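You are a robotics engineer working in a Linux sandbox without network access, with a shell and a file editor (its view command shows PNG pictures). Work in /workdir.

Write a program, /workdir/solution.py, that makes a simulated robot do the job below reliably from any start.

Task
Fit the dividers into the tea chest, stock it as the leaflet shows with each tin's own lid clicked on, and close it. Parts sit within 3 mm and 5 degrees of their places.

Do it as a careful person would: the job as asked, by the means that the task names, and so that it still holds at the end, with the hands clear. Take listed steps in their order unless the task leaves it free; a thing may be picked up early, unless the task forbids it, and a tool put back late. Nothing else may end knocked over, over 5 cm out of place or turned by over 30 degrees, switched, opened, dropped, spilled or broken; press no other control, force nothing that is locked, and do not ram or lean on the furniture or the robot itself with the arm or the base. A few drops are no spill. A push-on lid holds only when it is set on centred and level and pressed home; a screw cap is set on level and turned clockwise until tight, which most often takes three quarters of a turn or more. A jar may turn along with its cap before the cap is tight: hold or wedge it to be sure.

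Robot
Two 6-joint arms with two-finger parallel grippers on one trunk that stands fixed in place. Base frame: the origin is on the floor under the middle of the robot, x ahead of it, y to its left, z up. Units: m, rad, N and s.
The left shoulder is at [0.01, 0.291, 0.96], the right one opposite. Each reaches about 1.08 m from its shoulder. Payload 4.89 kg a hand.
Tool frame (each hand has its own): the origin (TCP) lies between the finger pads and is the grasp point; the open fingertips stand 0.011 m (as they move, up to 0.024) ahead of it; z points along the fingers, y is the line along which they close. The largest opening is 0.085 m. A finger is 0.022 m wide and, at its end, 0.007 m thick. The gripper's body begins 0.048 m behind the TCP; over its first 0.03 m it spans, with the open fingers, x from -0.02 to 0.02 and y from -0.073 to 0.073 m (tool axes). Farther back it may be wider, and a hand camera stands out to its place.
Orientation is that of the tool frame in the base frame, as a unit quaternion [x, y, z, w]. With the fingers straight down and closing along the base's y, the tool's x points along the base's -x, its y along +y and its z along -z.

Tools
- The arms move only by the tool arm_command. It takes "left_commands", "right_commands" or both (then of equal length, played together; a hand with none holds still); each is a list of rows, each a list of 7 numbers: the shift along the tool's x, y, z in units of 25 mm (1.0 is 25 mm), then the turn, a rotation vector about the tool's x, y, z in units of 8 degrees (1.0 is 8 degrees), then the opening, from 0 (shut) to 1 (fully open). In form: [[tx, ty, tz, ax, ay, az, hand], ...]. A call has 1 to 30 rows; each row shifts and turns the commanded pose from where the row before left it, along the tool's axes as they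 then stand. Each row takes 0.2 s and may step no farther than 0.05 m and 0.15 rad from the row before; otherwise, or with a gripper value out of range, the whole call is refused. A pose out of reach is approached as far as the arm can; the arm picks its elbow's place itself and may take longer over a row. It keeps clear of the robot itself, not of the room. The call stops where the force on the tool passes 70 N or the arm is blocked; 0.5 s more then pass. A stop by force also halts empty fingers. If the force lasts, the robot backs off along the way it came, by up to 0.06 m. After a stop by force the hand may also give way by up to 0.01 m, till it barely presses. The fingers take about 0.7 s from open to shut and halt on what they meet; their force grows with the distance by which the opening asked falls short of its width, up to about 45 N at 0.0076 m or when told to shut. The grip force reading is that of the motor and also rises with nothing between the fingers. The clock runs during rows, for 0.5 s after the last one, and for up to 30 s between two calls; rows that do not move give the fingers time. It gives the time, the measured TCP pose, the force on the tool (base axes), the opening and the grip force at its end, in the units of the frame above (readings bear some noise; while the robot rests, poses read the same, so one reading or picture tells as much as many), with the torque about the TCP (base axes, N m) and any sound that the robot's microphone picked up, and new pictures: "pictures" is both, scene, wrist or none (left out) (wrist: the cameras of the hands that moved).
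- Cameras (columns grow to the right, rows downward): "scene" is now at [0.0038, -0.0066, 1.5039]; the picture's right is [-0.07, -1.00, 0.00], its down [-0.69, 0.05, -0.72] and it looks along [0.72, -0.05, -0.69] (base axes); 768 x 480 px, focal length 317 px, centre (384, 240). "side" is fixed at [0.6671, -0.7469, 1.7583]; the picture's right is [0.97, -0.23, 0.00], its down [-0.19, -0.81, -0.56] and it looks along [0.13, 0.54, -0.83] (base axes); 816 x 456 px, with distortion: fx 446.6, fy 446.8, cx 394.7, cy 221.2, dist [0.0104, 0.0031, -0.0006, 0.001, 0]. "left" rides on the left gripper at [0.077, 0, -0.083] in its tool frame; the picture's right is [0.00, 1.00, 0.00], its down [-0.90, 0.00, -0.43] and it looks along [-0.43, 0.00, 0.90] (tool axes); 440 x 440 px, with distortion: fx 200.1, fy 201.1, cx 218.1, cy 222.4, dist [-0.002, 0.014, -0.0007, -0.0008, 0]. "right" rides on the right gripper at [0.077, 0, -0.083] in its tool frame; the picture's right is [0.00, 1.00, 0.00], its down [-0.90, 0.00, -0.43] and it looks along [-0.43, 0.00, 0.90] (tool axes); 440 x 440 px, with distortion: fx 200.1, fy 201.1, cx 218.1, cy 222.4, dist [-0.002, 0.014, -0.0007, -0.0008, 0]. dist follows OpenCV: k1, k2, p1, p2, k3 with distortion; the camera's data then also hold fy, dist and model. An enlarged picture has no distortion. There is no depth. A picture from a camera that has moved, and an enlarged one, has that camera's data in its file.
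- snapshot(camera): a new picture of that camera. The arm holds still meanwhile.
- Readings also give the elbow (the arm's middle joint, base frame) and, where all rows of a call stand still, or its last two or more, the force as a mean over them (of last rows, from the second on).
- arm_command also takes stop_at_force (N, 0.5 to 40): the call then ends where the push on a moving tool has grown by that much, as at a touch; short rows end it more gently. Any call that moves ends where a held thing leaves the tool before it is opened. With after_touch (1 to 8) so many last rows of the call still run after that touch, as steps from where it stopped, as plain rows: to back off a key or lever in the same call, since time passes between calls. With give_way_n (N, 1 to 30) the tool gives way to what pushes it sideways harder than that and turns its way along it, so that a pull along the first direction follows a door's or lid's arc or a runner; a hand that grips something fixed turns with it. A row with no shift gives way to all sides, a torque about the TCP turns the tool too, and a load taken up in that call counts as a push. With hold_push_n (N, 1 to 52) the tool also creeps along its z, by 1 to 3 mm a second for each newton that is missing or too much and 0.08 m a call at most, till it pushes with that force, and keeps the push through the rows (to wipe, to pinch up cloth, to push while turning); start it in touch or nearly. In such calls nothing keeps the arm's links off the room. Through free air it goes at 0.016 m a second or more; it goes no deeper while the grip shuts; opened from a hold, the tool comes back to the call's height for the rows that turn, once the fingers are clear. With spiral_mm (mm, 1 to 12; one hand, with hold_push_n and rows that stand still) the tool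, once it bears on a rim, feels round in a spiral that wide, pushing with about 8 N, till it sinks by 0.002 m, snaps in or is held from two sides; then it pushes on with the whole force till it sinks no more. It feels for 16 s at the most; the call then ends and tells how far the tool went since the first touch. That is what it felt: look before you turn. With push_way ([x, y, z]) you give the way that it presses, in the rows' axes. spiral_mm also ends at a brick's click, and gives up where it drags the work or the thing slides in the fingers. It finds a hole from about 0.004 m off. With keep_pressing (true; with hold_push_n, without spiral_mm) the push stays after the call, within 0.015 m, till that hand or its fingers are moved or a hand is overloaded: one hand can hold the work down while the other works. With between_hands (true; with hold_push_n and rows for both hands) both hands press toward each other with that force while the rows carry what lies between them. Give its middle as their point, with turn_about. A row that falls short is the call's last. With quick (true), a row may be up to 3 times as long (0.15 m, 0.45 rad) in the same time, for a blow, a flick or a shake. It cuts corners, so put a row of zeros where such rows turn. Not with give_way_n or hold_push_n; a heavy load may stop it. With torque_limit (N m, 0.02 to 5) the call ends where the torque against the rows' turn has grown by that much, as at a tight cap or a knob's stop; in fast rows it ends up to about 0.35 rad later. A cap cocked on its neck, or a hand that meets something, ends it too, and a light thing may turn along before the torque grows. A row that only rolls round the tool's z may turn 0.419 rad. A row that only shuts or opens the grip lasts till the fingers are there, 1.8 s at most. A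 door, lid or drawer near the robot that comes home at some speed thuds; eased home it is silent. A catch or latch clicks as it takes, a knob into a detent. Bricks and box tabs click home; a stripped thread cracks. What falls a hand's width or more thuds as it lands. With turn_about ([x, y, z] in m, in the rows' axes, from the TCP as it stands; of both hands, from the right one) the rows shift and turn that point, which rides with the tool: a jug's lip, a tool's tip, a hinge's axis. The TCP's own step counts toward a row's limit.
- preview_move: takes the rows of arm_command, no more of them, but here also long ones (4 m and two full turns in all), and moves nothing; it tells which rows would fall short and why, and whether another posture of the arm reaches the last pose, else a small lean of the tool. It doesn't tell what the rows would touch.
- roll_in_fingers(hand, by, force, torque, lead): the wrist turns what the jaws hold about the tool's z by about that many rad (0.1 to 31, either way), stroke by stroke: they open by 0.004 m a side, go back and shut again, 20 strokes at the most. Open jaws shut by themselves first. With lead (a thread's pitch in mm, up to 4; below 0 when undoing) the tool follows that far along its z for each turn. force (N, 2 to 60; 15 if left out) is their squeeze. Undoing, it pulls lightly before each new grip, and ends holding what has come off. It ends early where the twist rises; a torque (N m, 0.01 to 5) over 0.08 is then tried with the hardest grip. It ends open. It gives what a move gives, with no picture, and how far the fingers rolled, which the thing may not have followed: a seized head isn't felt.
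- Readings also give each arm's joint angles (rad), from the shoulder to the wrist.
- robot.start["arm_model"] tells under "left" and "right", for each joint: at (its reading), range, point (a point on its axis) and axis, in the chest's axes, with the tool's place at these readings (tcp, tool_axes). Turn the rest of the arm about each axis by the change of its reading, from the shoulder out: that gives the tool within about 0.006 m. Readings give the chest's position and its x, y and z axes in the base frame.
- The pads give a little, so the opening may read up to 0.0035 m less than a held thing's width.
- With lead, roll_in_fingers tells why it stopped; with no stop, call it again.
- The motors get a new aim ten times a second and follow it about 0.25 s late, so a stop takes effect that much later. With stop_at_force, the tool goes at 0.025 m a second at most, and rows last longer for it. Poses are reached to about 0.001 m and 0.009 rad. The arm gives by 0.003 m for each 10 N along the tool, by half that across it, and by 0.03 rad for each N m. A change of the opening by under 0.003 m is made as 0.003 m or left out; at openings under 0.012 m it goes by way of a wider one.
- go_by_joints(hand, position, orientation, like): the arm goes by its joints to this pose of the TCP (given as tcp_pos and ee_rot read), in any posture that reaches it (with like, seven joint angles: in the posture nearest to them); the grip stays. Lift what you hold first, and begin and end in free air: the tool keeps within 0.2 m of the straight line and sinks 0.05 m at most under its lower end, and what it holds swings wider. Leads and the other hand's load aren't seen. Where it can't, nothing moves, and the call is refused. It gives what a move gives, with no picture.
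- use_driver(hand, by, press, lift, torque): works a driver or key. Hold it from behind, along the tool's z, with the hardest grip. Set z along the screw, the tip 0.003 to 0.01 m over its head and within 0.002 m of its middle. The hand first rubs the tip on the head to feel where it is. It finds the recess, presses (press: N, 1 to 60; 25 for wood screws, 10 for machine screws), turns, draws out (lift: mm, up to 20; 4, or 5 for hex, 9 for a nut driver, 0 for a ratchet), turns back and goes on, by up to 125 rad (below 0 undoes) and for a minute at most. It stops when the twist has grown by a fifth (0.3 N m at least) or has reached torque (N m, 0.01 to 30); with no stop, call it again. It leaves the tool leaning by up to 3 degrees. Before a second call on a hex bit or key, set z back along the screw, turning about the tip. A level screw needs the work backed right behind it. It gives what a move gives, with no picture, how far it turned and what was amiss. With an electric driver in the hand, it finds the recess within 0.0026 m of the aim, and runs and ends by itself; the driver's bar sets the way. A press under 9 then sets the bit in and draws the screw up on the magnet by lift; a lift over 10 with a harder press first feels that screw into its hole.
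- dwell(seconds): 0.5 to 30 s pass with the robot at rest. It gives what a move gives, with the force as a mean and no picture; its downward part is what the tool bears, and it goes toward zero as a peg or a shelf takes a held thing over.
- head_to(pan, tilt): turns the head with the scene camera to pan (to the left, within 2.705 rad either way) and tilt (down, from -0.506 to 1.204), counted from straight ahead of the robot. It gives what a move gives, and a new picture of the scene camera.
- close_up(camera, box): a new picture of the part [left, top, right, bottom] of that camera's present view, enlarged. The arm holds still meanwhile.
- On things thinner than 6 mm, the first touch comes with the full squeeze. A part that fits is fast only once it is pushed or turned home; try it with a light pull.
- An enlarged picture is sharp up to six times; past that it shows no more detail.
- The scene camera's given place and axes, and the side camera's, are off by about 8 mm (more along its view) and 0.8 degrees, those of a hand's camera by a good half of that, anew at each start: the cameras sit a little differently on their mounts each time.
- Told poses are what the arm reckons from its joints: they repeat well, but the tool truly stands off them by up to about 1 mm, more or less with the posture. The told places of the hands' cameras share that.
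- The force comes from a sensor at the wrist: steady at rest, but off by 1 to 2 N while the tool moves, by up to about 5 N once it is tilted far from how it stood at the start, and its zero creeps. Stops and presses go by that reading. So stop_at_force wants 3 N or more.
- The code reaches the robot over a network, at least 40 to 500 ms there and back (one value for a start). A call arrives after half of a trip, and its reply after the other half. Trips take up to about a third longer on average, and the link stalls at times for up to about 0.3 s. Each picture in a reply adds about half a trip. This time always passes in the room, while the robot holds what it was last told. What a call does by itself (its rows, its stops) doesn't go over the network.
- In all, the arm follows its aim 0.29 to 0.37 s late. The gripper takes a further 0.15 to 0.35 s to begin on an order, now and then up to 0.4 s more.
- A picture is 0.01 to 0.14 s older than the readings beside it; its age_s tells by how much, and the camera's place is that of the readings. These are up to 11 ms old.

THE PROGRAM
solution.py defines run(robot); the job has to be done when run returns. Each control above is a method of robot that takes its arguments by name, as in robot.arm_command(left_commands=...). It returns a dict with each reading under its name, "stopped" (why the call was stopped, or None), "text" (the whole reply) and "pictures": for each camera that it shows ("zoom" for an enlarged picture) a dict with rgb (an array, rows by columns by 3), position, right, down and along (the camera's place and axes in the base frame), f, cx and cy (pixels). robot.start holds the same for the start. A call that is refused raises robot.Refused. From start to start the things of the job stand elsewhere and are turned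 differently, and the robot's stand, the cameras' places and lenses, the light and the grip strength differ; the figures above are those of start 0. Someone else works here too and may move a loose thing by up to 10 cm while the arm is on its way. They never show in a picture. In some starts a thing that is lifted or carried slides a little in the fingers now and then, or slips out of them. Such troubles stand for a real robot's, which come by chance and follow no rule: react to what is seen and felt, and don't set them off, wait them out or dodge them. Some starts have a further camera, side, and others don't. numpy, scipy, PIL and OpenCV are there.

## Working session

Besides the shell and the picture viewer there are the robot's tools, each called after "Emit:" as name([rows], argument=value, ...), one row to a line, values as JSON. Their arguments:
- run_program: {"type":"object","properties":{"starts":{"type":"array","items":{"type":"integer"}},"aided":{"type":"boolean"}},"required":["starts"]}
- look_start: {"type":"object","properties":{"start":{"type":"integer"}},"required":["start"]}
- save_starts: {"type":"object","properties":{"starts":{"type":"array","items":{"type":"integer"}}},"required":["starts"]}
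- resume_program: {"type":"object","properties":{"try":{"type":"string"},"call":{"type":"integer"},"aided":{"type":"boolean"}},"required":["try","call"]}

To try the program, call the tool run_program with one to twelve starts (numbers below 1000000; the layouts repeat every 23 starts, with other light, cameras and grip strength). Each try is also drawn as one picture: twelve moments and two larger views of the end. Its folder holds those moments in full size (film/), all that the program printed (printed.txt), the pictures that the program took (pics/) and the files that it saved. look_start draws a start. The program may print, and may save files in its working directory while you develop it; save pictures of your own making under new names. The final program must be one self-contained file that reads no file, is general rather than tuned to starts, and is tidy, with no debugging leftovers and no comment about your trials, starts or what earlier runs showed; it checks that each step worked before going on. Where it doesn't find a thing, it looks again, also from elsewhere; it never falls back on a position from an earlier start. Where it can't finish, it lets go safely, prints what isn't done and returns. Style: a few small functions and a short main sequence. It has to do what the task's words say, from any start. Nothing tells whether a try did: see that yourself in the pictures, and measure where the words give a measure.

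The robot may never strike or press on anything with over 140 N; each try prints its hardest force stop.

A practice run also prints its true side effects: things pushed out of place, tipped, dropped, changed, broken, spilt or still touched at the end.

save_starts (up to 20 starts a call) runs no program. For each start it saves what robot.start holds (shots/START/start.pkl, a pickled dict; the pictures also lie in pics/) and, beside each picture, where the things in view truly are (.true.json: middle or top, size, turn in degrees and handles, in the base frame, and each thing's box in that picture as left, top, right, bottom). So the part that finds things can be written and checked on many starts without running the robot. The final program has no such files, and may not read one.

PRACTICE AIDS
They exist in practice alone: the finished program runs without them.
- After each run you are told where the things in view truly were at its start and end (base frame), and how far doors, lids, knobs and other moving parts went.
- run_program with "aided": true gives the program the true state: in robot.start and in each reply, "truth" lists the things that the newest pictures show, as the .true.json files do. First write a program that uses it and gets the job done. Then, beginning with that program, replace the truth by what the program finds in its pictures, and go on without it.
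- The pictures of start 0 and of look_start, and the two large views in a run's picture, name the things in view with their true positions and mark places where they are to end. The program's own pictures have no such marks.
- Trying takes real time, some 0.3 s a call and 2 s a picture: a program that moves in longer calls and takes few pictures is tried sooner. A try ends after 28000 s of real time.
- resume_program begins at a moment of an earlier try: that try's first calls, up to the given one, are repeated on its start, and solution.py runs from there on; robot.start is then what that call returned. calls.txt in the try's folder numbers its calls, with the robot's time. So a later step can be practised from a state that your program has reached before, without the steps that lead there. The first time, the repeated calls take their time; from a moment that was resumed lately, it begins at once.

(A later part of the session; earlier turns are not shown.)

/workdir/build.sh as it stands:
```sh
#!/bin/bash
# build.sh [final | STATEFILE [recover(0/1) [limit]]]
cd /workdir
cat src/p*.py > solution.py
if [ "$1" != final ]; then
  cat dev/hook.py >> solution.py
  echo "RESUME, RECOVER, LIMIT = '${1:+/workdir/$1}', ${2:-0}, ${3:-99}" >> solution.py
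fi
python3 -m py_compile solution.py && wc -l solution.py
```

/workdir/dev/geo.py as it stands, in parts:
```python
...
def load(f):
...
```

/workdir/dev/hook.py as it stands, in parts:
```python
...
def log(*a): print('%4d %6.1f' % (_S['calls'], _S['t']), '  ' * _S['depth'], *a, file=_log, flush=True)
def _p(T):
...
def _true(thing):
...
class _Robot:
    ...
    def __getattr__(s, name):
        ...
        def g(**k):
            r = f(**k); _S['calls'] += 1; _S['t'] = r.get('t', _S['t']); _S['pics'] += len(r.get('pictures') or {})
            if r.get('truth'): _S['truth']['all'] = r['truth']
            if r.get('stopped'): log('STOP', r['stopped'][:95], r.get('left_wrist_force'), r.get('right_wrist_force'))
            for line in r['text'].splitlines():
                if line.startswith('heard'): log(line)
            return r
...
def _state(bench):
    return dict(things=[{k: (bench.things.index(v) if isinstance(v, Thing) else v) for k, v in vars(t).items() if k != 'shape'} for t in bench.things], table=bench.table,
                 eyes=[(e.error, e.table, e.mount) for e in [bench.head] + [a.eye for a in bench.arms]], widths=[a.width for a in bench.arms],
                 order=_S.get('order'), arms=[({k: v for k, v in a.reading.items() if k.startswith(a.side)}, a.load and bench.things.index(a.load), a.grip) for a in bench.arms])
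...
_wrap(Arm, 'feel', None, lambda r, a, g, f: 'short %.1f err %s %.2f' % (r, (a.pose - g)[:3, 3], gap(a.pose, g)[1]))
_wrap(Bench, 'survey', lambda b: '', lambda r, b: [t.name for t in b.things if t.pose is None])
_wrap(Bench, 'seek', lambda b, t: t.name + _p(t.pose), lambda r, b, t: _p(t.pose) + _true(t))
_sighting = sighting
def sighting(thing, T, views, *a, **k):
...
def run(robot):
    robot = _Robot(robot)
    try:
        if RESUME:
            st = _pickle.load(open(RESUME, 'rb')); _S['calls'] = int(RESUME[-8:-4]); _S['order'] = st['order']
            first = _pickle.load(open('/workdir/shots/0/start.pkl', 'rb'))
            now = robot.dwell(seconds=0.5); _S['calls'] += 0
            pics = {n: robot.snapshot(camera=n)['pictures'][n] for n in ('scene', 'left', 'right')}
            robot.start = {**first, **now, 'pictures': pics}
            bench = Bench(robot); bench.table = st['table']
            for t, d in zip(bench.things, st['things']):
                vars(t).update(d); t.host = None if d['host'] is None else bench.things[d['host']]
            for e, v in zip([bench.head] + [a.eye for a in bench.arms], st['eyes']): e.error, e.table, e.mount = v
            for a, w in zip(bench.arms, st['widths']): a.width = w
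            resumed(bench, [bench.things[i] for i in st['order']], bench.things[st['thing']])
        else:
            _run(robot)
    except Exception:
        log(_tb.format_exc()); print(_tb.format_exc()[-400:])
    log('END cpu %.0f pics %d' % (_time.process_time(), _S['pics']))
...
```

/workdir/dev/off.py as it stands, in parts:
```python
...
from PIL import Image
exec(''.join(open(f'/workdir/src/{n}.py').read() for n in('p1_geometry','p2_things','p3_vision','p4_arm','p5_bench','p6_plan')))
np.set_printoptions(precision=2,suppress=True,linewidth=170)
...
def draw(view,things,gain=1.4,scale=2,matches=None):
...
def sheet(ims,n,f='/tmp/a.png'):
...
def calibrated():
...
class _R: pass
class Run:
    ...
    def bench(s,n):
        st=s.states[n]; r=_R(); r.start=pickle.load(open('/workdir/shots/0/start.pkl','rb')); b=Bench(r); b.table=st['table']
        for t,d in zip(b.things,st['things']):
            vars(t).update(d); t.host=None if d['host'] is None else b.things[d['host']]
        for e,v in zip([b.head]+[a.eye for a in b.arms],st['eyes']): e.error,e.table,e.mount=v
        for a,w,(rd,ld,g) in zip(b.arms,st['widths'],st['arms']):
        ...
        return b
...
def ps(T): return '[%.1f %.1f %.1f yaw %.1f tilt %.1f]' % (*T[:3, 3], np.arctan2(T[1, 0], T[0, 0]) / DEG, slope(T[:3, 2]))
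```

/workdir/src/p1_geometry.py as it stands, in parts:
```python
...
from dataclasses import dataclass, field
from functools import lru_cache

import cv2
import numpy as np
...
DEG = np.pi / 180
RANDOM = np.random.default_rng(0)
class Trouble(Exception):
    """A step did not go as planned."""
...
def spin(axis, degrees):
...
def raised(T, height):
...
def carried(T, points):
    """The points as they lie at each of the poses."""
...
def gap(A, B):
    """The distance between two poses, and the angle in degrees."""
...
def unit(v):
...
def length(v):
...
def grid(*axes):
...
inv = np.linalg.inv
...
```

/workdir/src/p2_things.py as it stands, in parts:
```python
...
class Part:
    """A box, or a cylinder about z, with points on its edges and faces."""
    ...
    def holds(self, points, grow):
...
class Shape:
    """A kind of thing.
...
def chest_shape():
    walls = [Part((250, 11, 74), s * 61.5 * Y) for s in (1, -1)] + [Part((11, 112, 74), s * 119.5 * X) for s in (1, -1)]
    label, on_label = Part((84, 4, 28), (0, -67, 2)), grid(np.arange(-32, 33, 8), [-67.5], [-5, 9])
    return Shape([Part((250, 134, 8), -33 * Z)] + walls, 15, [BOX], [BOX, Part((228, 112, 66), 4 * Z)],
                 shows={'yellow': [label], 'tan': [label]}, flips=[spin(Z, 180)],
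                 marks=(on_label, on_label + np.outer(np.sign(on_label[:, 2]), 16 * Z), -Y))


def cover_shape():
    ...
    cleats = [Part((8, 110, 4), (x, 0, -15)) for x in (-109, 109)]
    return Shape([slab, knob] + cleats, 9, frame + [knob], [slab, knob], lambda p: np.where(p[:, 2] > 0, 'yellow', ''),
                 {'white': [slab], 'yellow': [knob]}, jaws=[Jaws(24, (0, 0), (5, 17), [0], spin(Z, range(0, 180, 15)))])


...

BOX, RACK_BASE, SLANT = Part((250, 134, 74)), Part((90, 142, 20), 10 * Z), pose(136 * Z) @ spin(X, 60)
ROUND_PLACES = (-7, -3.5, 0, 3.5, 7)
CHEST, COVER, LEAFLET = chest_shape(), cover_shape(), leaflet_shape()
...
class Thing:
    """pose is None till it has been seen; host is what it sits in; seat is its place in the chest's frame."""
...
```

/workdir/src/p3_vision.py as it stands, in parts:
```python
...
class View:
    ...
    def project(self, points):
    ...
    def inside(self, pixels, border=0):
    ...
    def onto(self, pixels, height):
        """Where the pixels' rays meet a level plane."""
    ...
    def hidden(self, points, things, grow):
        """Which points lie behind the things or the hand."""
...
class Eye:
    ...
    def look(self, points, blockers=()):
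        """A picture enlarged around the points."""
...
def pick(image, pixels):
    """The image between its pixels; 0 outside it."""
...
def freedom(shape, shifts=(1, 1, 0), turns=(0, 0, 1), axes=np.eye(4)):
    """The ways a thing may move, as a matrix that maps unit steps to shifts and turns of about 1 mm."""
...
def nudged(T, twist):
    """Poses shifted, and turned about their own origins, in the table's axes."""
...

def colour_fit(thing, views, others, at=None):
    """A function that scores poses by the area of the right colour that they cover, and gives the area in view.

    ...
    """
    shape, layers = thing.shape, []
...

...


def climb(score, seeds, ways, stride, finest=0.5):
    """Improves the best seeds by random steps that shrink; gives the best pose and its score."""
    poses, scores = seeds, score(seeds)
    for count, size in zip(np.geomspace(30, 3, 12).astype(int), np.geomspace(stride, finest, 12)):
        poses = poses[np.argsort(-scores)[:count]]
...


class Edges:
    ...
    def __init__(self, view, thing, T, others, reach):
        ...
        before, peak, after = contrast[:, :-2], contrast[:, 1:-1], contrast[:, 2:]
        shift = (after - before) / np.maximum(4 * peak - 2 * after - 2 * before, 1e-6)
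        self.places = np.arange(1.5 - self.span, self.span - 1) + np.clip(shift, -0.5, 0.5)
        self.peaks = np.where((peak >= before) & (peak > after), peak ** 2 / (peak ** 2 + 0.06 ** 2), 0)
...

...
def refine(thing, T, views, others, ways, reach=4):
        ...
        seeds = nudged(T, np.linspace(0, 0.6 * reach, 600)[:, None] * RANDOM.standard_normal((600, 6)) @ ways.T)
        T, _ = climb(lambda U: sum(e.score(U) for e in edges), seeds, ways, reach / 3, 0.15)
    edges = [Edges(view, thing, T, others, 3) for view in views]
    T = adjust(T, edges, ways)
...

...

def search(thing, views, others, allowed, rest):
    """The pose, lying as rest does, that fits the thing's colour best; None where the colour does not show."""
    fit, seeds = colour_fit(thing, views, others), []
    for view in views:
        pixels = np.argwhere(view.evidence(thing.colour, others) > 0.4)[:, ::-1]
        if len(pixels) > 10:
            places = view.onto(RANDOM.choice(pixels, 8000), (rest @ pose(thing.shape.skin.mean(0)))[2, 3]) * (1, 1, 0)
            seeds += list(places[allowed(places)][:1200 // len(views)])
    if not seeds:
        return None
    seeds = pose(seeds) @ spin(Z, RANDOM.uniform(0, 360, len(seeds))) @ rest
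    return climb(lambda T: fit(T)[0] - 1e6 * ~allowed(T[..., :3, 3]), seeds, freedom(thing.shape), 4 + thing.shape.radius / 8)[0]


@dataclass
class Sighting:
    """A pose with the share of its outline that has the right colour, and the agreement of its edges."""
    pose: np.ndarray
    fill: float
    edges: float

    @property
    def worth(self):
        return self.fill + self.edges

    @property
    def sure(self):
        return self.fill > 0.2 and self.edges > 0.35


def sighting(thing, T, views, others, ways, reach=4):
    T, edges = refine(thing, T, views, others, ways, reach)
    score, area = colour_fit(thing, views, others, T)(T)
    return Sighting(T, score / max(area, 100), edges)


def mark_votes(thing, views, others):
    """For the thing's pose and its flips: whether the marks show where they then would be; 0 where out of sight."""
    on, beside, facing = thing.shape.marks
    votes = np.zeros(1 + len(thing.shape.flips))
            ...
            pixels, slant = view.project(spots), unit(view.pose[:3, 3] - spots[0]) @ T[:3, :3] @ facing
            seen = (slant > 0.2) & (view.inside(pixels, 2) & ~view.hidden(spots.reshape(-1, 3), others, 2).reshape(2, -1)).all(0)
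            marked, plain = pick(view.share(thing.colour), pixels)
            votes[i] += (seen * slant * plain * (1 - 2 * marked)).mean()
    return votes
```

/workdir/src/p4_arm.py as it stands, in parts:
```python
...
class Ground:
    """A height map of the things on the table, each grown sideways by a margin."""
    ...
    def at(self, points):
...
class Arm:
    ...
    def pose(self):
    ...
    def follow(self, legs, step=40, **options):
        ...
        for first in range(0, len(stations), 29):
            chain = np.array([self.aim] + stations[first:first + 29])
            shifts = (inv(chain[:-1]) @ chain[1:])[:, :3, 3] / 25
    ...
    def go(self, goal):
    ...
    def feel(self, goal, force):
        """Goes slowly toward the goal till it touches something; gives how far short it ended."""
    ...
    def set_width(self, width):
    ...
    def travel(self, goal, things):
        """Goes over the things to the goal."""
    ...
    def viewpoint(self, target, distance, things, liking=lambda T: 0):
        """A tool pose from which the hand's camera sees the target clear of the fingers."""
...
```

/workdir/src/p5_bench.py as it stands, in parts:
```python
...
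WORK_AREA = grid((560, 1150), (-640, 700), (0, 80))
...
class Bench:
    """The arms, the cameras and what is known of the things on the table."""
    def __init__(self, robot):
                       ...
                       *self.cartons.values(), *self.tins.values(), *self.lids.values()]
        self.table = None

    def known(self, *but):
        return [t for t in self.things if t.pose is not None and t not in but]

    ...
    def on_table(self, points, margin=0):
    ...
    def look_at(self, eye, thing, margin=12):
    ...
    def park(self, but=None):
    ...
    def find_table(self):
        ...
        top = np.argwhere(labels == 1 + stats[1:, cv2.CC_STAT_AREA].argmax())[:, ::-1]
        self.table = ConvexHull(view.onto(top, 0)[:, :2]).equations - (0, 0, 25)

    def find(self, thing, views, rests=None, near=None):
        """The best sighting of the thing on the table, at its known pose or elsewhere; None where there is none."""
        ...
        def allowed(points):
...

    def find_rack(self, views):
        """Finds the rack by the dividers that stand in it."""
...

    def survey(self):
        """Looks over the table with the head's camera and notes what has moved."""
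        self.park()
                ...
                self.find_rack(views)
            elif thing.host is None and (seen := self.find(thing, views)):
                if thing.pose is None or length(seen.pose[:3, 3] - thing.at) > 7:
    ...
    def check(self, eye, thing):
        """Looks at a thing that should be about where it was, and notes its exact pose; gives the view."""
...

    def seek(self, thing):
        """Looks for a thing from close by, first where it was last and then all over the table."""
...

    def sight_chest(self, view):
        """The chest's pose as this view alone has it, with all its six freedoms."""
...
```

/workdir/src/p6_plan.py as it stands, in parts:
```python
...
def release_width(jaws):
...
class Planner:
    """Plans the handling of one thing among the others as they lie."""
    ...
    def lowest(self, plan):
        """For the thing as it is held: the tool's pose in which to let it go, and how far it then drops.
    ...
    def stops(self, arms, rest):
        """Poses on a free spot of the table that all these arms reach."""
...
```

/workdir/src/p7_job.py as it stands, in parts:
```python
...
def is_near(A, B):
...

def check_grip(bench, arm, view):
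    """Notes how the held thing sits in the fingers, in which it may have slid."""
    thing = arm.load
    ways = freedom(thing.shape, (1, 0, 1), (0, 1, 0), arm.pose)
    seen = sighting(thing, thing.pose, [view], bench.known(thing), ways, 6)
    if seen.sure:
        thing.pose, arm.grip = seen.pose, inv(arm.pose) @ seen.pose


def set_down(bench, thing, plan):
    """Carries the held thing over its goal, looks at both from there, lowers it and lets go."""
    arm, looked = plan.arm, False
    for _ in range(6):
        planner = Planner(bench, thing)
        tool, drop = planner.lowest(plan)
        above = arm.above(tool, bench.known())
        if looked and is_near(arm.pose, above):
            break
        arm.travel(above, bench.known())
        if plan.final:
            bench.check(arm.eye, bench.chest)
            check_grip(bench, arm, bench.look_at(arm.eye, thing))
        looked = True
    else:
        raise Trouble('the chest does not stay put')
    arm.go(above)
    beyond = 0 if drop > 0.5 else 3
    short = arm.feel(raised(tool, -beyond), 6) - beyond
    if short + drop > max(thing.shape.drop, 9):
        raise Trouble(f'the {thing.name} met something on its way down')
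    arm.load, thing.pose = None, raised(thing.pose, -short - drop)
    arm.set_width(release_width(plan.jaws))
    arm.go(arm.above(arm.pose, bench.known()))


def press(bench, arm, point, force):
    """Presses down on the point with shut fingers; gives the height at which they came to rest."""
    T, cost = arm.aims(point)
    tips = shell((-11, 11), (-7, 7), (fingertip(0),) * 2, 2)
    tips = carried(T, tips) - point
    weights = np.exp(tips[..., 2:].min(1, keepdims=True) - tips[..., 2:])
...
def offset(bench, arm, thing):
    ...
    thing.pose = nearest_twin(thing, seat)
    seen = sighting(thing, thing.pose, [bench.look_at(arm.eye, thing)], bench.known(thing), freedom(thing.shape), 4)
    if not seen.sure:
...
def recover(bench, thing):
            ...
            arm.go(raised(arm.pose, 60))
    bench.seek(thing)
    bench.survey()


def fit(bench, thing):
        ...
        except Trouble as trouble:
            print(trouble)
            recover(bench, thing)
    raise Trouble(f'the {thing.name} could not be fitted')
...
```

View /tmp/a.png

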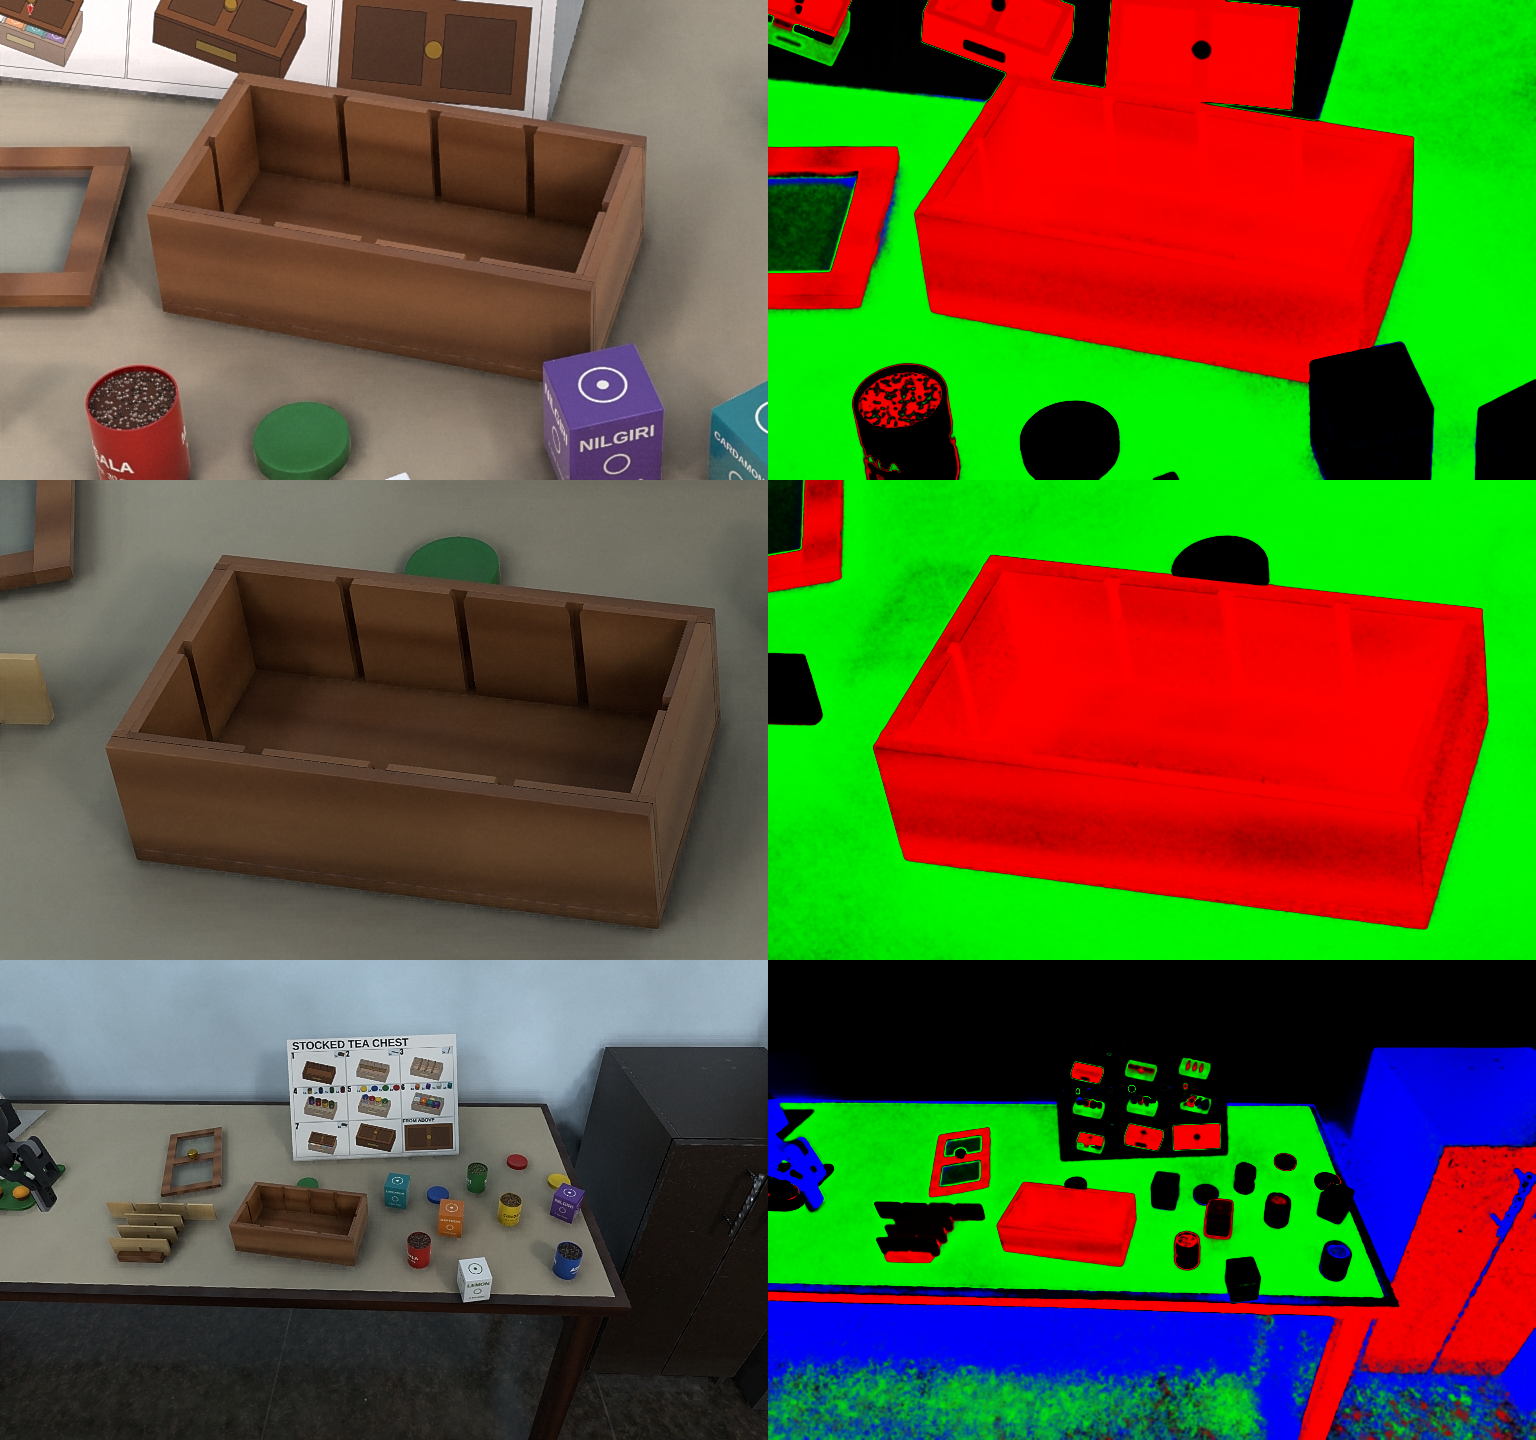

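```bash
cd /workdir; cat > /tmp/t.py <<'E'
exec(open('/workdir/dev/off.py').read())
ims=[]
for s,views,eyes,truths in calibrated():
    ch=[x for x in truths if x.shape is CHEST][0]; oth=[t for t in truths if t is not ch]
    on,beside,facing=CHEST.marks; out=[]
    for i,T in enumerate([ch.pose,ch.pose@spin(Z,180)]):
        for v in views[4:]:
            spots=carried(T,np.stack([on,beside])); px=v.project(spots); sl=unit(v.pose[:3,3]-spots[0])@T[:3,:3]@facing
            seen=(sl>0.1)&(v.inside(px,2)&~v.hidden(spots.reshape(-1,3),oth,2).reshape(2,-1)).all(0)
            if seen.sum()>3:
                a,b=np.log(pick(v.tones,px)+8); out.append((i,round(float(sl.mean()),2),np.percentile(length(a-b)[seen],[10,50,90]).round(2).tolist()))
    print(s,out)
    v=views[0]; im=np.clip(v.rgb*1.6,0,255).astype(np.uint8)
    for y in(-500,-600,-700,-800):
        for z in(0,100,200,300,400):
            u,w=v.project(np.array([1300.,y,z])); cv2.circle(im,(int(u),int(w)),2,(255,0,0) if z else (0,255,0),-1)
    ims.append(im[:400,440:])
sheet(ims,6)
E
python3 /tmp/t.py
```

```text
24 [(1, 0.68, [0.21, 0.32, 0.44]), (1, 0.29, [0.17, 0.2, 0.26])]
25 [(1, 0.44, [0.26, 0.33, 0.38])]
26 [(1, 0.62, [0.24, 0.31, 0.4]), (1, 0.16, [0.11, 0.17, 0.22])]
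27 [(0, 0.71, [0.77, 0.86, 0.93])]
28 [(0, 0.69, [0.79, 0.89, 0.95]), (0, 0.11, [0.21, 0.36, 0.48])]
29 [(1, 0.43, [0.15, 0.27, 0.4]), (1, 0.2, [0.18, 0.21, 0.24])]
30 []
31 [(0, 0.71, [0.74, 0.84, 1.06])]
32 [(0, 0.74, [0.79, 0.88, 0.93]), (0, 0.13, [0.17, 0.36, 0.55])]
33 [(0, 0.67, [0.72, 0.84, 0.97]), (0, 0.18, [0.3, 0.37, 0.49])]
34 [(0, 0.21, [0.52, 0.57, 0.63])]
46 [(0, 0.12, [0.41, 0.52, 0.6])]
```

View /tmp/a.png

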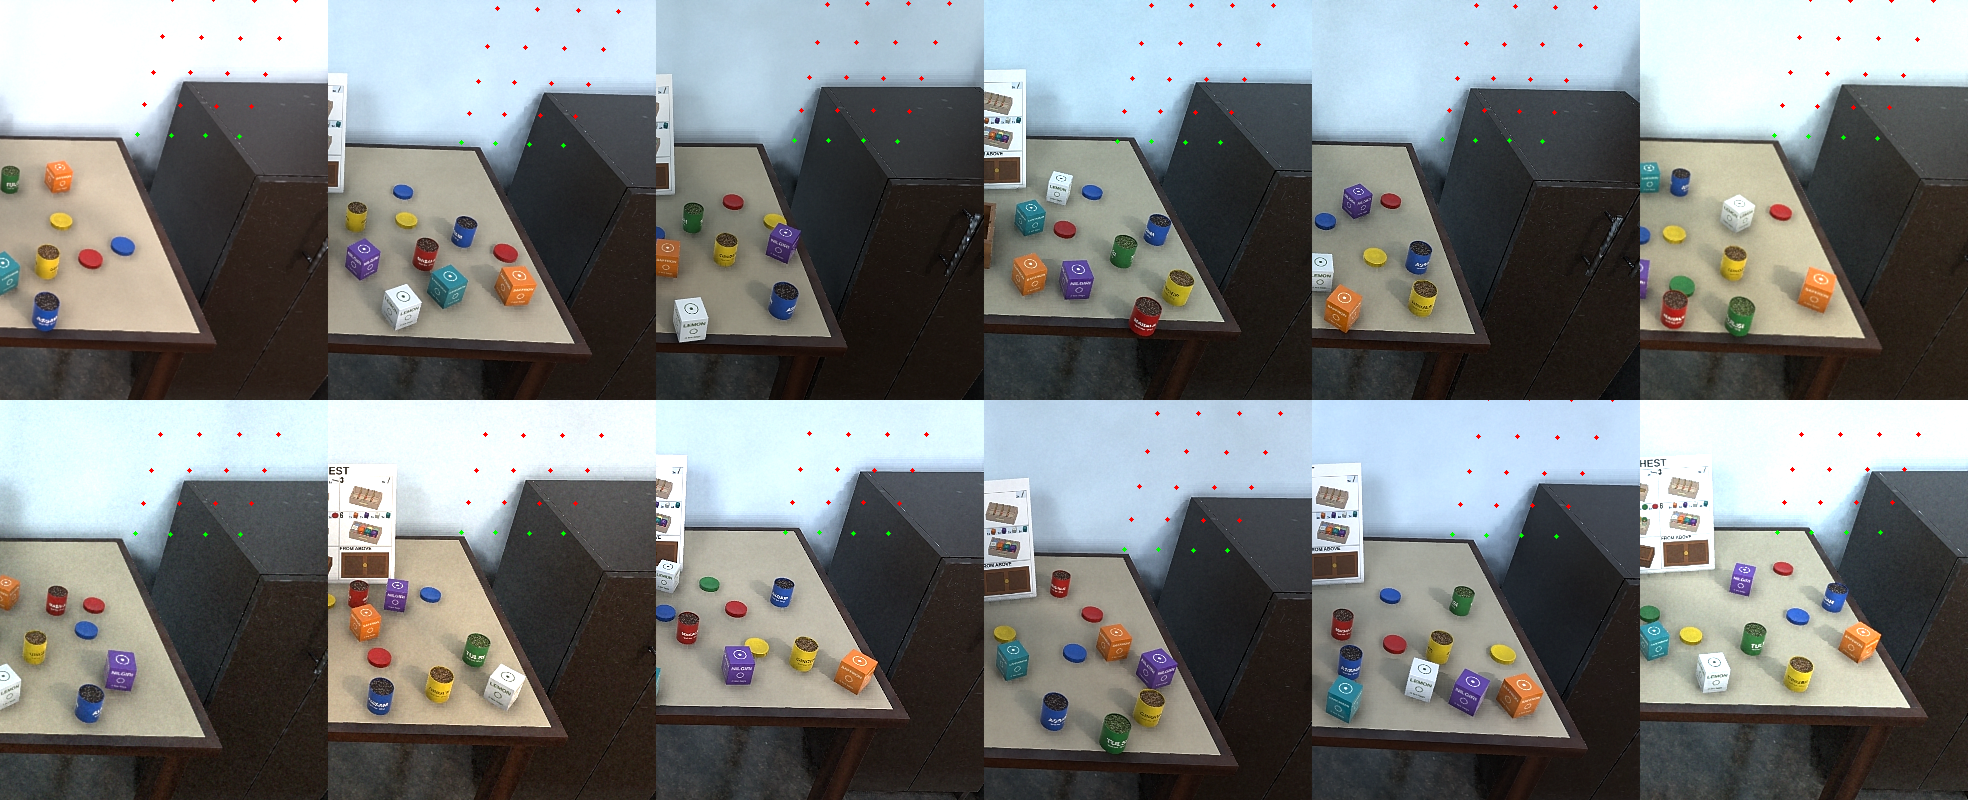

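```bash
cd /workdir; python3 - <<'E'
def edit(name, *pairs):
    p=f'/workdir/src/{name}.py'; s=open(p).read()
    for a,b in pairs:
        if isinstance(a,tuple):
            i=s.index(a[0]); j=s.index(a[1],i) if a[1] else len(s); s=s[:i]+b+s[j:]
        else:
            assert a in s,a
            s=s.replace(a,b)
    open(p,'w').write(s)
open('/workdir/dev/ed.py','w').write('''def edit(name, *pairs):
    import glob
    p=glob.glob(f'/workdir/src/{name}*.py')[0] if name!='hook' else '/workdir/dev/hook.py'; s=open(p).read()
    for a,b in pairs:
        if isinstance(a,tuple):
            i=s.index(a[0]); j=s.index(a[1],i) if a[1] else len(s); s=s[:i]+b+s[j:]
        else:
            assert a in s,a
            s=s.replace(a,b)
    open(p,'w').write(s)
''')
edit('p2_things',
 ("grid(np.arange(-32, 33, 8), [-67.5], [-5, 9])","grid([-34, -28, 28, 34], [-67.5], [-6, -3, 7, 10])"),
 ("on_label + np.outer(np.sign(on_label[:, 2]), 16 * Z)","on_label + np.outer(np.sign(on_label[:, 0]), 20 * X)"),
 ("cleats, 9, frame","cleats, 12, frame"),
 ("BOX, RACK_BASE, SLANT =",'''def room_shape(right, far):
    """What stands around a table with these edges: the cabinet at its right and the wall behind it."""
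    return Shape([Part((600, 200, 200), (far - 240, right - 190, 100)), Part((60, 1700, 600), (far + 40, 50, 300))], 200)


BOX, RACK_BASE, SLANT ='''))
edit('p3_vision',
 ("        T, _ = climb(lambda U: sum(e.score(U) for e in edges), seeds, ways, reach / 3, 0.15)\n",
  "        start = T\n        T, _ = climb(lambda U: sum(e.score(U) for e in edges) - 0.1 * shift(thing.shape, start, U), seeds, ways, reach / 3, 0.15)\n"),
 ("def colour_fit(",'''def shift(shape, A, B):
    """Roughly how far a thing's points move between two poses."""
    distance, angle = gap(A, B)
    return distance + 0.6 * shape.radius * angle * DEG


def colour_fit('''),
 ("        shift = (after - before)","        apex = (after - before)"),("np.clip(shift, -0.5, 0.5)","np.clip(apex, -0.5, 0.5)"),
 ("    poses, scores = seeds, score(seeds)\n","    poses, scores = seeds, np.concatenate([score(some) for some in np.array_split(seeds, 1 + len(seeds) // 700)])\n"),
 (("def search(","@dataclass\nclass Sighting"),'''def search(thing, views, others, allowed, rest):
    """The pose, lying as rest does, that fits the thing's colour best; None where the colour does not show."""
    fit, seeds = colour_fit(thing, views, others), []
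    for view in views:
        pixels = np.argwhere(view.evidence(thing.colour, others) > 0.4)[:, ::-1]
        if len(pixels) > 10:
            places = view.onto(RANDOM.choice(pixels, 20000), (rest @ pose(thing.shape.skin.mean(0)))[2, 3]) * (1, 1, 0)
            seeds += list(places[allowed(places)][:int(25 * thing.shape.radius) // len(views)])
    if not seeds:
        return None
    seeds = pose(seeds) @ spin(Z, RANDOM.uniform(0, 360, len(seeds))) @ rest
    return climb(lambda T: fit(T)[0] - 1e6 * ~allowed(T[..., :3, 3]), seeds, freedom(thing.shape), 4 + thing.shape.radius / 8)[0]


def search_freely(thing, views, others, allowed, rest):
    """Like search, for a thing that may lean or lie on others; it takes views from several sides."""
    shape, fit, points = thing.shape, colour_fit(thing, views, others), [np.zeros((0, 3))]
    evidence = [view.evidence(thing.colour, others) for view in views]
    for view, image in zip(views, evidence):
        if len(pixels := np.argwhere(image > 0.4)[:, ::-1]) > 10:
            points.append(view.onto(RANDOM.choice(pixels, 6000), RANDOM.uniform(0, 125, 6000)))
    points = np.concatenate(points)
    points = points[allowed(points)]
    if len(points) < 20:
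        return None
    support = sum(pick(image, view.project(points)) for view, image in zip(views, evidence))
    points = RANDOM.choice(points[np.argsort(-support)[:len(points) // 6]], 3000)
    seeds = spin(Z, RANDOM.uniform(0, 360, 3000)) @ pose(turn=RANDOM.normal(0, (0.45, min(0.45, 20 / shape.radius), 0), (3000, 3))) @ rest
    seeds = pose(points) @ seeds @ pose(-RANDOM.choice(shape.skin, 3000) * 0.8)

    def score(T):
        sunk = np.maximum(-carried(T, shape.corners)[..., 2].min(-1), 0)
        return fit(T)[0] - 100 * sunk
    ways = freedom(shape, (1, 1, 1), (1, 1, 1), long_way=True)
    best = climb(score, seeds, ways, 3 + shape.radius / 12, 1)[0]
    return climb(score, nudged(best, RANDOM.normal(0, 3, (300, 6)) @ ways.T), ways, 2, 0.3)[0]


'''),
 (("            marked, plain = pick","    return votes"),'''            marked, plain = np.log(pick(view.tones, pixels) + 8)
            votes[i] += (seen * np.minimum(2 * slant, 1) * np.clip(length(marked - plain) / 0.3 - 1, -1, 1)).mean()
'''))
E
sed -i 's/, long_way=True//' src/p3_vision.py; python3 /tmp/t.py
```

```text
24 [(1, 0.68, [0.01, 0.02, 0.04]), (1, 0.29, [0.02, 0.04, 0.08])]
25 [(1, 0.44, [0.01, 0.04, 0.06])]
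26 [(1, 0.62, [0.03, 0.06, 0.08]), (1, 0.16, [0.02, 0.06, 0.09])]
27 [(0, 0.71, [0.78, 0.97, 1.11])]
28 [(0, 0.69, [0.85, 0.99, 1.08]), (0, 0.11, [0.19, 0.46, 0.6])]
29 [(1, 0.43, [0.01, 0.02, 0.05]), (1, 0.2, [0.01, 0.04, 0.09])]
30 []
31 [(0, 0.71, [0.76, 0.91, 1.03])]
32 [(0, 0.74, [0.79, 0.92, 1.02]), (0, 0.13, [0.17, 0.42, 0.57])]
33 [(0, 0.67, [0.69, 0.89, 0.99]), (0, 0.18, [0.18, 0.42, 0.55])]
34 [(0, 0.21, [0.51, 0.6, 0.67])]
46 [(0, 0.12, [0.41, 0.49, 0.58])]
```

```bash
cd /workdir; python3 - <<'E'
exec(open('/workdir/dev/ed.py').read())
edit('p3',("np.minimum(2 * slant, 1) * np.clip(length(marked - plain) / 0.3 - 1, -1, 1)","np.minimum(3 * slant, 1) * np.clip(length(marked - plain) / 0.22 - 1, -1, 1)"),
 ("(slant > 0.2) &","(slant > 0.1) &"))
edit('p5',
 ("        self.table = None\n","        self.table, self.room = None, []\n"),
 ("return [t for t in self.things if t.pose is not None and t not in but]","return [t for t in self.things + self.room if t.pose is not None and t not in but]"),
 ("        self.table = ConvexHull(view.onto(top, 0)[:, :2]).equations - (0, 0, 25)\n",
  """        top = view.onto(top, 0)[:, :2]
        self.table = ConvexHull(top).equations - (0, 0, 25)
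        self.room = [Thing('room', room_shape(top[top[:, 0] > 800, 1].min(), top[:, 0].max()), pose=pose())]
"""),
 (("    def find(self","    def find_rack"),'''    def find(self, thing, views, near=None):
        """The best sighting of the thing on the table, at its known pose or elsewhere; None where there is none."""
        others, ways = [t for t in self.known(thing) if t.host is not thing], freedom(thing.shape)
        blocked = Ground([t for t in others if t.host is None], 4)

        def allowed(points):
            close = True if near is None else length((points - near)[..., :2]) < 160
            return self.on_table(points) & close & (blocked.at(points) == 0)

        found = [] if thing.pose is None else [sighting(thing, thing.pose, views, self.known(thing), ways)]
        for _ in range(2):
            if not any(s.fill > 0.6 and s.edges > 0.5 for s in found):
                if (T := search(thing, views, others, allowed, thing.shape.rests[0])) is not None:
                    found += [sighting(thing, T, views, others, ways, reach) for reach in (4, 4 + thing.shape.radius / 6)]
        found = [s for s in found if s.fill > 0.1 and s.edges > 0.3 and self.on_table(s.pose[:3, 3])]
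        return max(found, key=lambda s: s.worth, default=None)

    def find_freely(self, thing, views):
        """The best sighting of the thing, however it lies; None where there is no sure one."""
        others, found = self.known(thing), []
        for rest in thing.shape.rests:
            if (T := search_freely(thing, views, others, self.on_table, rest)) is not None:
                found += [sighting(thing, T, views, others, freedom(thing.shape, (1, 1, 1), (1, 1, 1)), reach) for reach in (3, 7)]
        return max((s for s in found if s.sure), key=lambda s: s.worth, default=None)

'''),
 (("    def seek(self","    def sight_chest"),'''    def views_around(self, place, leans, reach):
        """Pictures of the place by the nearer hand, leaning sideways by each of these shares."""
        arm = min(self.arms, key=lambda arm: length(place - arm.base))
        self.park(but=arm)
        outward, views = unit((place - arm.base) * (1, 1, 0)), []
        for lean in leans:
            sight = unit(lean * np.cross(Z, outward) + 0.15 * outward - Z)
            arm.travel(arm.viewpoint(place, 150 + reach, self.known(), lambda T: 8 * length(
                unit(place - (T @ arm.eye.mount)[:, :3, 3]) - sight) + gap(arm.pose, T)[1] / 100), self.known())
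            views.append(self.look(arm.eye, place + grid((-reach, reach), (-reach, reach), [0])))
        return views

    def hints(self, thing):
        """Places where the thing's colour shows: in the head's view, then in the hands' all over the table."""
        self.park()
        for place in [None, *grid((720, 950), (-380, -120, 140, 400), [0])]:
            views = [self.look(self.head, WORK_AREA)] if place is None else self.views_around(place, [0], 200)
            T = search(thing, views, self.known(thing), self.on_table, thing.shape.rests[0])
            if T is not None and colour_fit(thing, views, self.known(thing))(T)[0] > 0:
                yield T[:3, 3]

    def seek(self, thing, place=None):
        """Finds a thing from close by, at the place or wherever else it lies."""
        thing.pose, thing.host, reach = None, None, 80 + thing.shape.radius
        for place in chain([] if place is None else [place], self.hints(thing)):
            for _ in range(2):
                views = self.views_around(np.r_[place[:2], 30], (-0.45, 0, 0.45), reach)
                if not (seen := self.find_freely(thing, views)):
                    break
                moved, place = length((seen.pose[:3, 3] - place)[:2]), seen.pose[:3, 3]
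                if moved < 70:
                    break
            if seen:
                thing.pose = seen.pose
                if thing.shape.marks:
                    votes = mark_votes(thing, views, self.known(thing))
                    thing.pose = thing.pose @ thing.shape.flips[0] if votes[1] > votes[0] else thing.pose
                thing.host = self.chest if BOX.holds(carried(inv(self.chest.pose), place[None]) * (1, 1, 0), 0)[0] else None
                return
        raise Trouble(f'the {thing.name} is nowhere to be seen')

'''),
 ("    def survey(self):\n        \"\"\"Looks over the table with the head's camera and notes what has moved.\"\"\"","    def survey(self, but=None):\n        \"\"\"Looks over the table with the head's camera and notes what has moved.\"\"\""),
 ("elif thing.host is None and (seen := self.find(thing, views)):","elif thing.host is None and thing is not but and (seen := self.find(thing, views)):"),
)
edit('p1',("from functools import lru_cache\n","from functools import lru_cache\nfrom itertools import chain\n"))
edit('p4',("            chain = np.array","            poses = np.array"),("chain[","poses["))
edit('p7',
 (("def check_grip(","def press("),'''def check_grip(bench, arm, view):
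    """Notes how the held thing sits in the fingers, in which it may have slid."""
    thing = arm.load
    views = [view if thing.shape.radius > 100 else bench.look_at(arm.eye, thing), bench.look_at(bench.head, thing, 25)]
    ways = freedom(thing.shape, (1, 0, 1), (0, 1, 0), arm.pose)
    seen = sighting(thing, thing.pose, views, bench.known(thing), ways, 7)
    if seen.sure and shift(thing.shape, thing.pose, seen.pose) > 1.5:
        thing.pose, arm.grip = seen.pose, inv(arm.pose) @ seen.pose


def hover(bench, thing, plan):
    """Carries the held thing over its goal and looks at both from there; gives the tool's pose below and the drop."""
    arm, looked = plan.arm, False
    for _ in range(6):
        tool, drop = Planner(bench, thing).lowest(plan)
        above = arm.above(tool, bench.known())
        if looked and is_near(arm.pose, above):
            arm.go(above)
            return tool, drop
        arm.travel(above, bench.known())
        if plan.final:
            check_grip(bench, arm, bench.check(arm.eye, bench.chest))
        looked = True
    raise Trouble('the chest does not stay put')


def set_down(bench, thing, plan):
    """Lowers the held thing onto its goal and lets go; gives how far short of it the thing touched."""
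    arm = plan.arm
    for attempt in range(4):
        tool, drop = hover(bench, thing, plan)
        beyond = 0 if drop > 0.5 else 2.5
        short = arm.feel(raised(tool, -beyond), 12 if thing.colour == 'tan' else 6) - beyond
        if short + drop < max(thing.shape.drop, 9):
            break
        arm.go(arm.above(arm.pose, bench.known()))
        if attempt == 2:
            plan.final, plan.goals = False, Planner(bench, thing).stops({arm}, thing.shape.rests[0])[1]
    else:
        raise Trouble(f'the {thing.name} met something on its way down')
    arm.load, thing.pose = None, raised(thing.pose, -short - drop)
    arm.set_width(release_width(plan.jaws))
    arm.go(arm.above(arm.pose, bench.known()))
    return short


'''),
 ("    bench.seek(thing)\n    bench.survey()\n","    place, thing.pose, thing.host = thing.at, None, None\n    bench.survey(but=thing)\n    bench.seek(thing, place)\n"),
 ("    bench.check(arm.eye, bench.chest)\n    seat =","    view = bench.check(arm.eye, bench.chest)\n    seat ="),
 ("[bench.look_at(arm.eye, thing)], bench.known(thing), freedom(thing.shape), 4)","[view if thing.shape.radius > 50 else bench.look_at(arm.eye, thing)], bench.known(thing), freedom(thing.shape), 4)"),
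 ("            print(trouble)\n",""),
)
edit('hook',("lambda b: ''","lambda b, **k: ''"),("lambda r, b: [t.name","lambda r, b, **k: [t.name"),
 ("lambda b, t: t.name + _p(t.pose), lambda r, b, t: _p(t.pose) + _true(t))","lambda b, t, *a: t.name + str(a), lambda r, b, t, *a: _p(t.pose) + _true(t))"),
 ("table=bench.table,","table=bench.table, room=[p.corners for t in bench.room for p in t.shape.parts],"),
 ("bench.table = st['table']","bench.table = st['table']; bench.room = [Thing('room', Shape([Part(np.ptp(c, axis=0), c.mean(0)) for c in st['room']], 200), pose=pose())]"),
 ("print(_tb.format_exc()[-400:])","print(_tb.format_exc().splitlines()[-1])"))
E
sed -i "s/b.table=st\['table'\]/b.table=st['table']; b.room=[Thing('room',Shape([Part(np.ptp(c,axis=0),c.mean(0)) for c in st['room']],200),pose=pose())] if st['room'] else []/" dev/off.py
./build.sh; python3 dev/t_survey.py
```

```text
1524 solution.py
24 7s ['yellow tea tin 5', 'green tea tin 4'] [ 0.  -1.6] [1101.65  260.82    0.  ] bryg wotp
25 7s ['red tea tin 4', 'blue tea tin 5'] [ 0.   -0.82] [1101.8    83.01    0.  ] bryg wotp
26 6s ['yellow tea tin 5', 'green tea tin 4', 'blue tea tin 5', 'red tin lid 5'] [ 0.  -1.1] [1080.42   91.6     0.  ] bryg wotp
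27 6s ['purple tea bag carton 4', 'red tea tin 4'] [1. 0.] [1117.22   16.42    0.  ] bryg wotp
28 5s [] [1.22 0.  ] [1116.51  244.63    0.  ] bryg wotp
29 7s ['orange tea bag carton 4', 'yellow tea tin 4', 'blue tea tin 5', 'red tin lid 5', 'green tin lid 4'] [ 0.   -1.35] [1124.11  170.42    0.  ] bryg wotp
30 7s [] [0. 0.] [1106.4  175.4    0. ] bryg wotp
31 6s [] [1. 0.] [1106.75  -43.74    0.  ] the leaflet cannot be read
Traceback (most recent call last):
  File "/workdir/dev/t_survey.py", line 16, in <module>
    try: rows=[''.join(c[0] for c in x) for x in b.read_leaflet()]
                                                 ~~~~~~~~~~~~~~^^
  File "<string>", line 1077, in read_leaflet
  File "<string>", line 906, in look_at
  File "<string>", line 275, in corners
  File "<string>", line 47, in carried
TypeError: 'NoneType' object is not subscriptable
```

```bash
cd /workdir; cat > /tmp/t.py <<'E'
exec(open('/workdir/dev/off.py').read())
ims=[]
for s,views,eyes,truths in calibrated():
    if s not in(32,33,34,46): continue
    r=_R(); r.start=pickle.load(open('/workdir/shots/0/start.pkl','rb')); r.head_to=lambda **k:{'pictures':{'scene':None}}
    b=Bench(r); b.park=lambda:0; b.look=lambda e,p:views[0]; b.find_table()
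    b.chest.pose=b.find(b.chest,views[:1]).pose
    for i in range(3):
        T=search(b.leaflet,views[:1],b.known(),b.on_table,LEAFLET.rests[0]); 
        print(s,ps(T),[(ps(x.pose),round(x.fill,2),round(x.edges,2)) for x in [sighting(b.leaflet,T,views[:1],b.known(),freedom(LEAFLET),r) for r in(4,50)]])
    b.leaflet.pose=T; ims.append(draw(views[0],[b.leaflet],scale=1)); b.leaflet.pose=None
sheet(ims,2)
E
python3 /tmp/t.py
```

```text
32 [1150.0 31.7 0.0 yaw -90.1 tilt 0.0] [('[1156.5 34.1 0.0 yaw -92.1 tilt 0.0]', np.float64(0.63), np.float64(0.4)), ('[1169.6 34.3 0.0 yaw -91.7 tilt 0.0]', np.float64(0.65), np.float64(0.76))]
32 [1150.0 29.0 0.0 yaw -92.9 tilt 0.0] [('[1154.9 32.5 0.0 yaw -91.9 tilt 0.0]', np.float64(0.63), np.float64(0.42)), ('[1169.5 34.3 0.0 yaw -91.7 tilt 0.0]', np.float64(0.65), np.float64(0.76))]
32 [1150.0 28.8 0.0 yaw -93.0 tilt 0.0] [('[1154.8 32.5 0.0 yaw -91.9 tilt 0.0]', np.float64(0.63), np.float64(0.42)), ('[1169.5 34.3 0.0 yaw -91.7 tilt 0.0]', np.float64(0.65), np.float64(0.76))]
33 [1102.1 10.8 0.0 yaw -83.7 tilt 0.0] [('[1089.5 11.7 0.0 yaw -79.6 tilt 0.0]', np.float64(0.64), np.float64(0.75)), ('[1089.2 11.5 0.0 yaw -79.4 tilt 0.0]', np.float64(0.65), np.float64(0.76))]
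33 [1102.3 11.0 0.0 yaw -83.9 tilt 0.0] [('[1089.3 11.7 0.0 yaw -79.6 tilt 0.0]', np.float64(0.64), np.float64(0.73)), ('[1089.5 11.5 0.0 yaw -79.5 tilt 0.0]', np.float64(0.64), np.float64(0.76))]
33 [1097.6 8.9 0.0 yaw -81.6 tilt 0.0] [('[1089.4 11.5 0.0 yaw -79.4 tilt 0.0]', np.float64(0.65), np.float64(0.76)), ('[1089.6 11.5 0.0 yaw -79.5 tilt 0.0]', np.float64(0.64), np.float64(0.77))]
34 [1102.8 8.3 0.0 yaw -85.2 tilt 0.0] [('[1090.6 9.8 0.0 yaw -81.9 tilt 0.0]', np.float64(0.67), np.float64(0.77)), ('[1090.7 9.6 0.0 yaw -81.8 tilt 0.0]', np.float64(0.67), np.float64(0.79))]
34 [1102.6 8.2 0.0 yaw -85.3 tilt 0.0] [('[1090.6 9.8 0.0 yaw -81.9 tilt 0.0]', np.float64(0.67), np.float64(0.77)), ('[1090.8 9.6 0.0 yaw -81.8 tilt 0.0]', np.float64(0.67), np.float64(0.79))]
34 [1102.6 8.3 0.0 yaw -85.3 tilt 0.0] [('[1090.6 9.8 0.0 yaw -81.9 tilt 0.0]', np.float64(0.67), np.float64(0.77)), ('[1090.7 9.6 0.0 yaw -81.8 tilt 0.0]', np.float64(0.67), np.float64(0.8))]Traceback (most recent call last):
  File "/tmp/t.py", line 7, in <module>
    b.chest.pose=b.find(b.chest,views[:1]).pose
                 ^^^^^^^^^^^^^^^^^^^^^^^^^^^^^^
AttributeError: 'NoneType' object has no attribute 'pose'
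```

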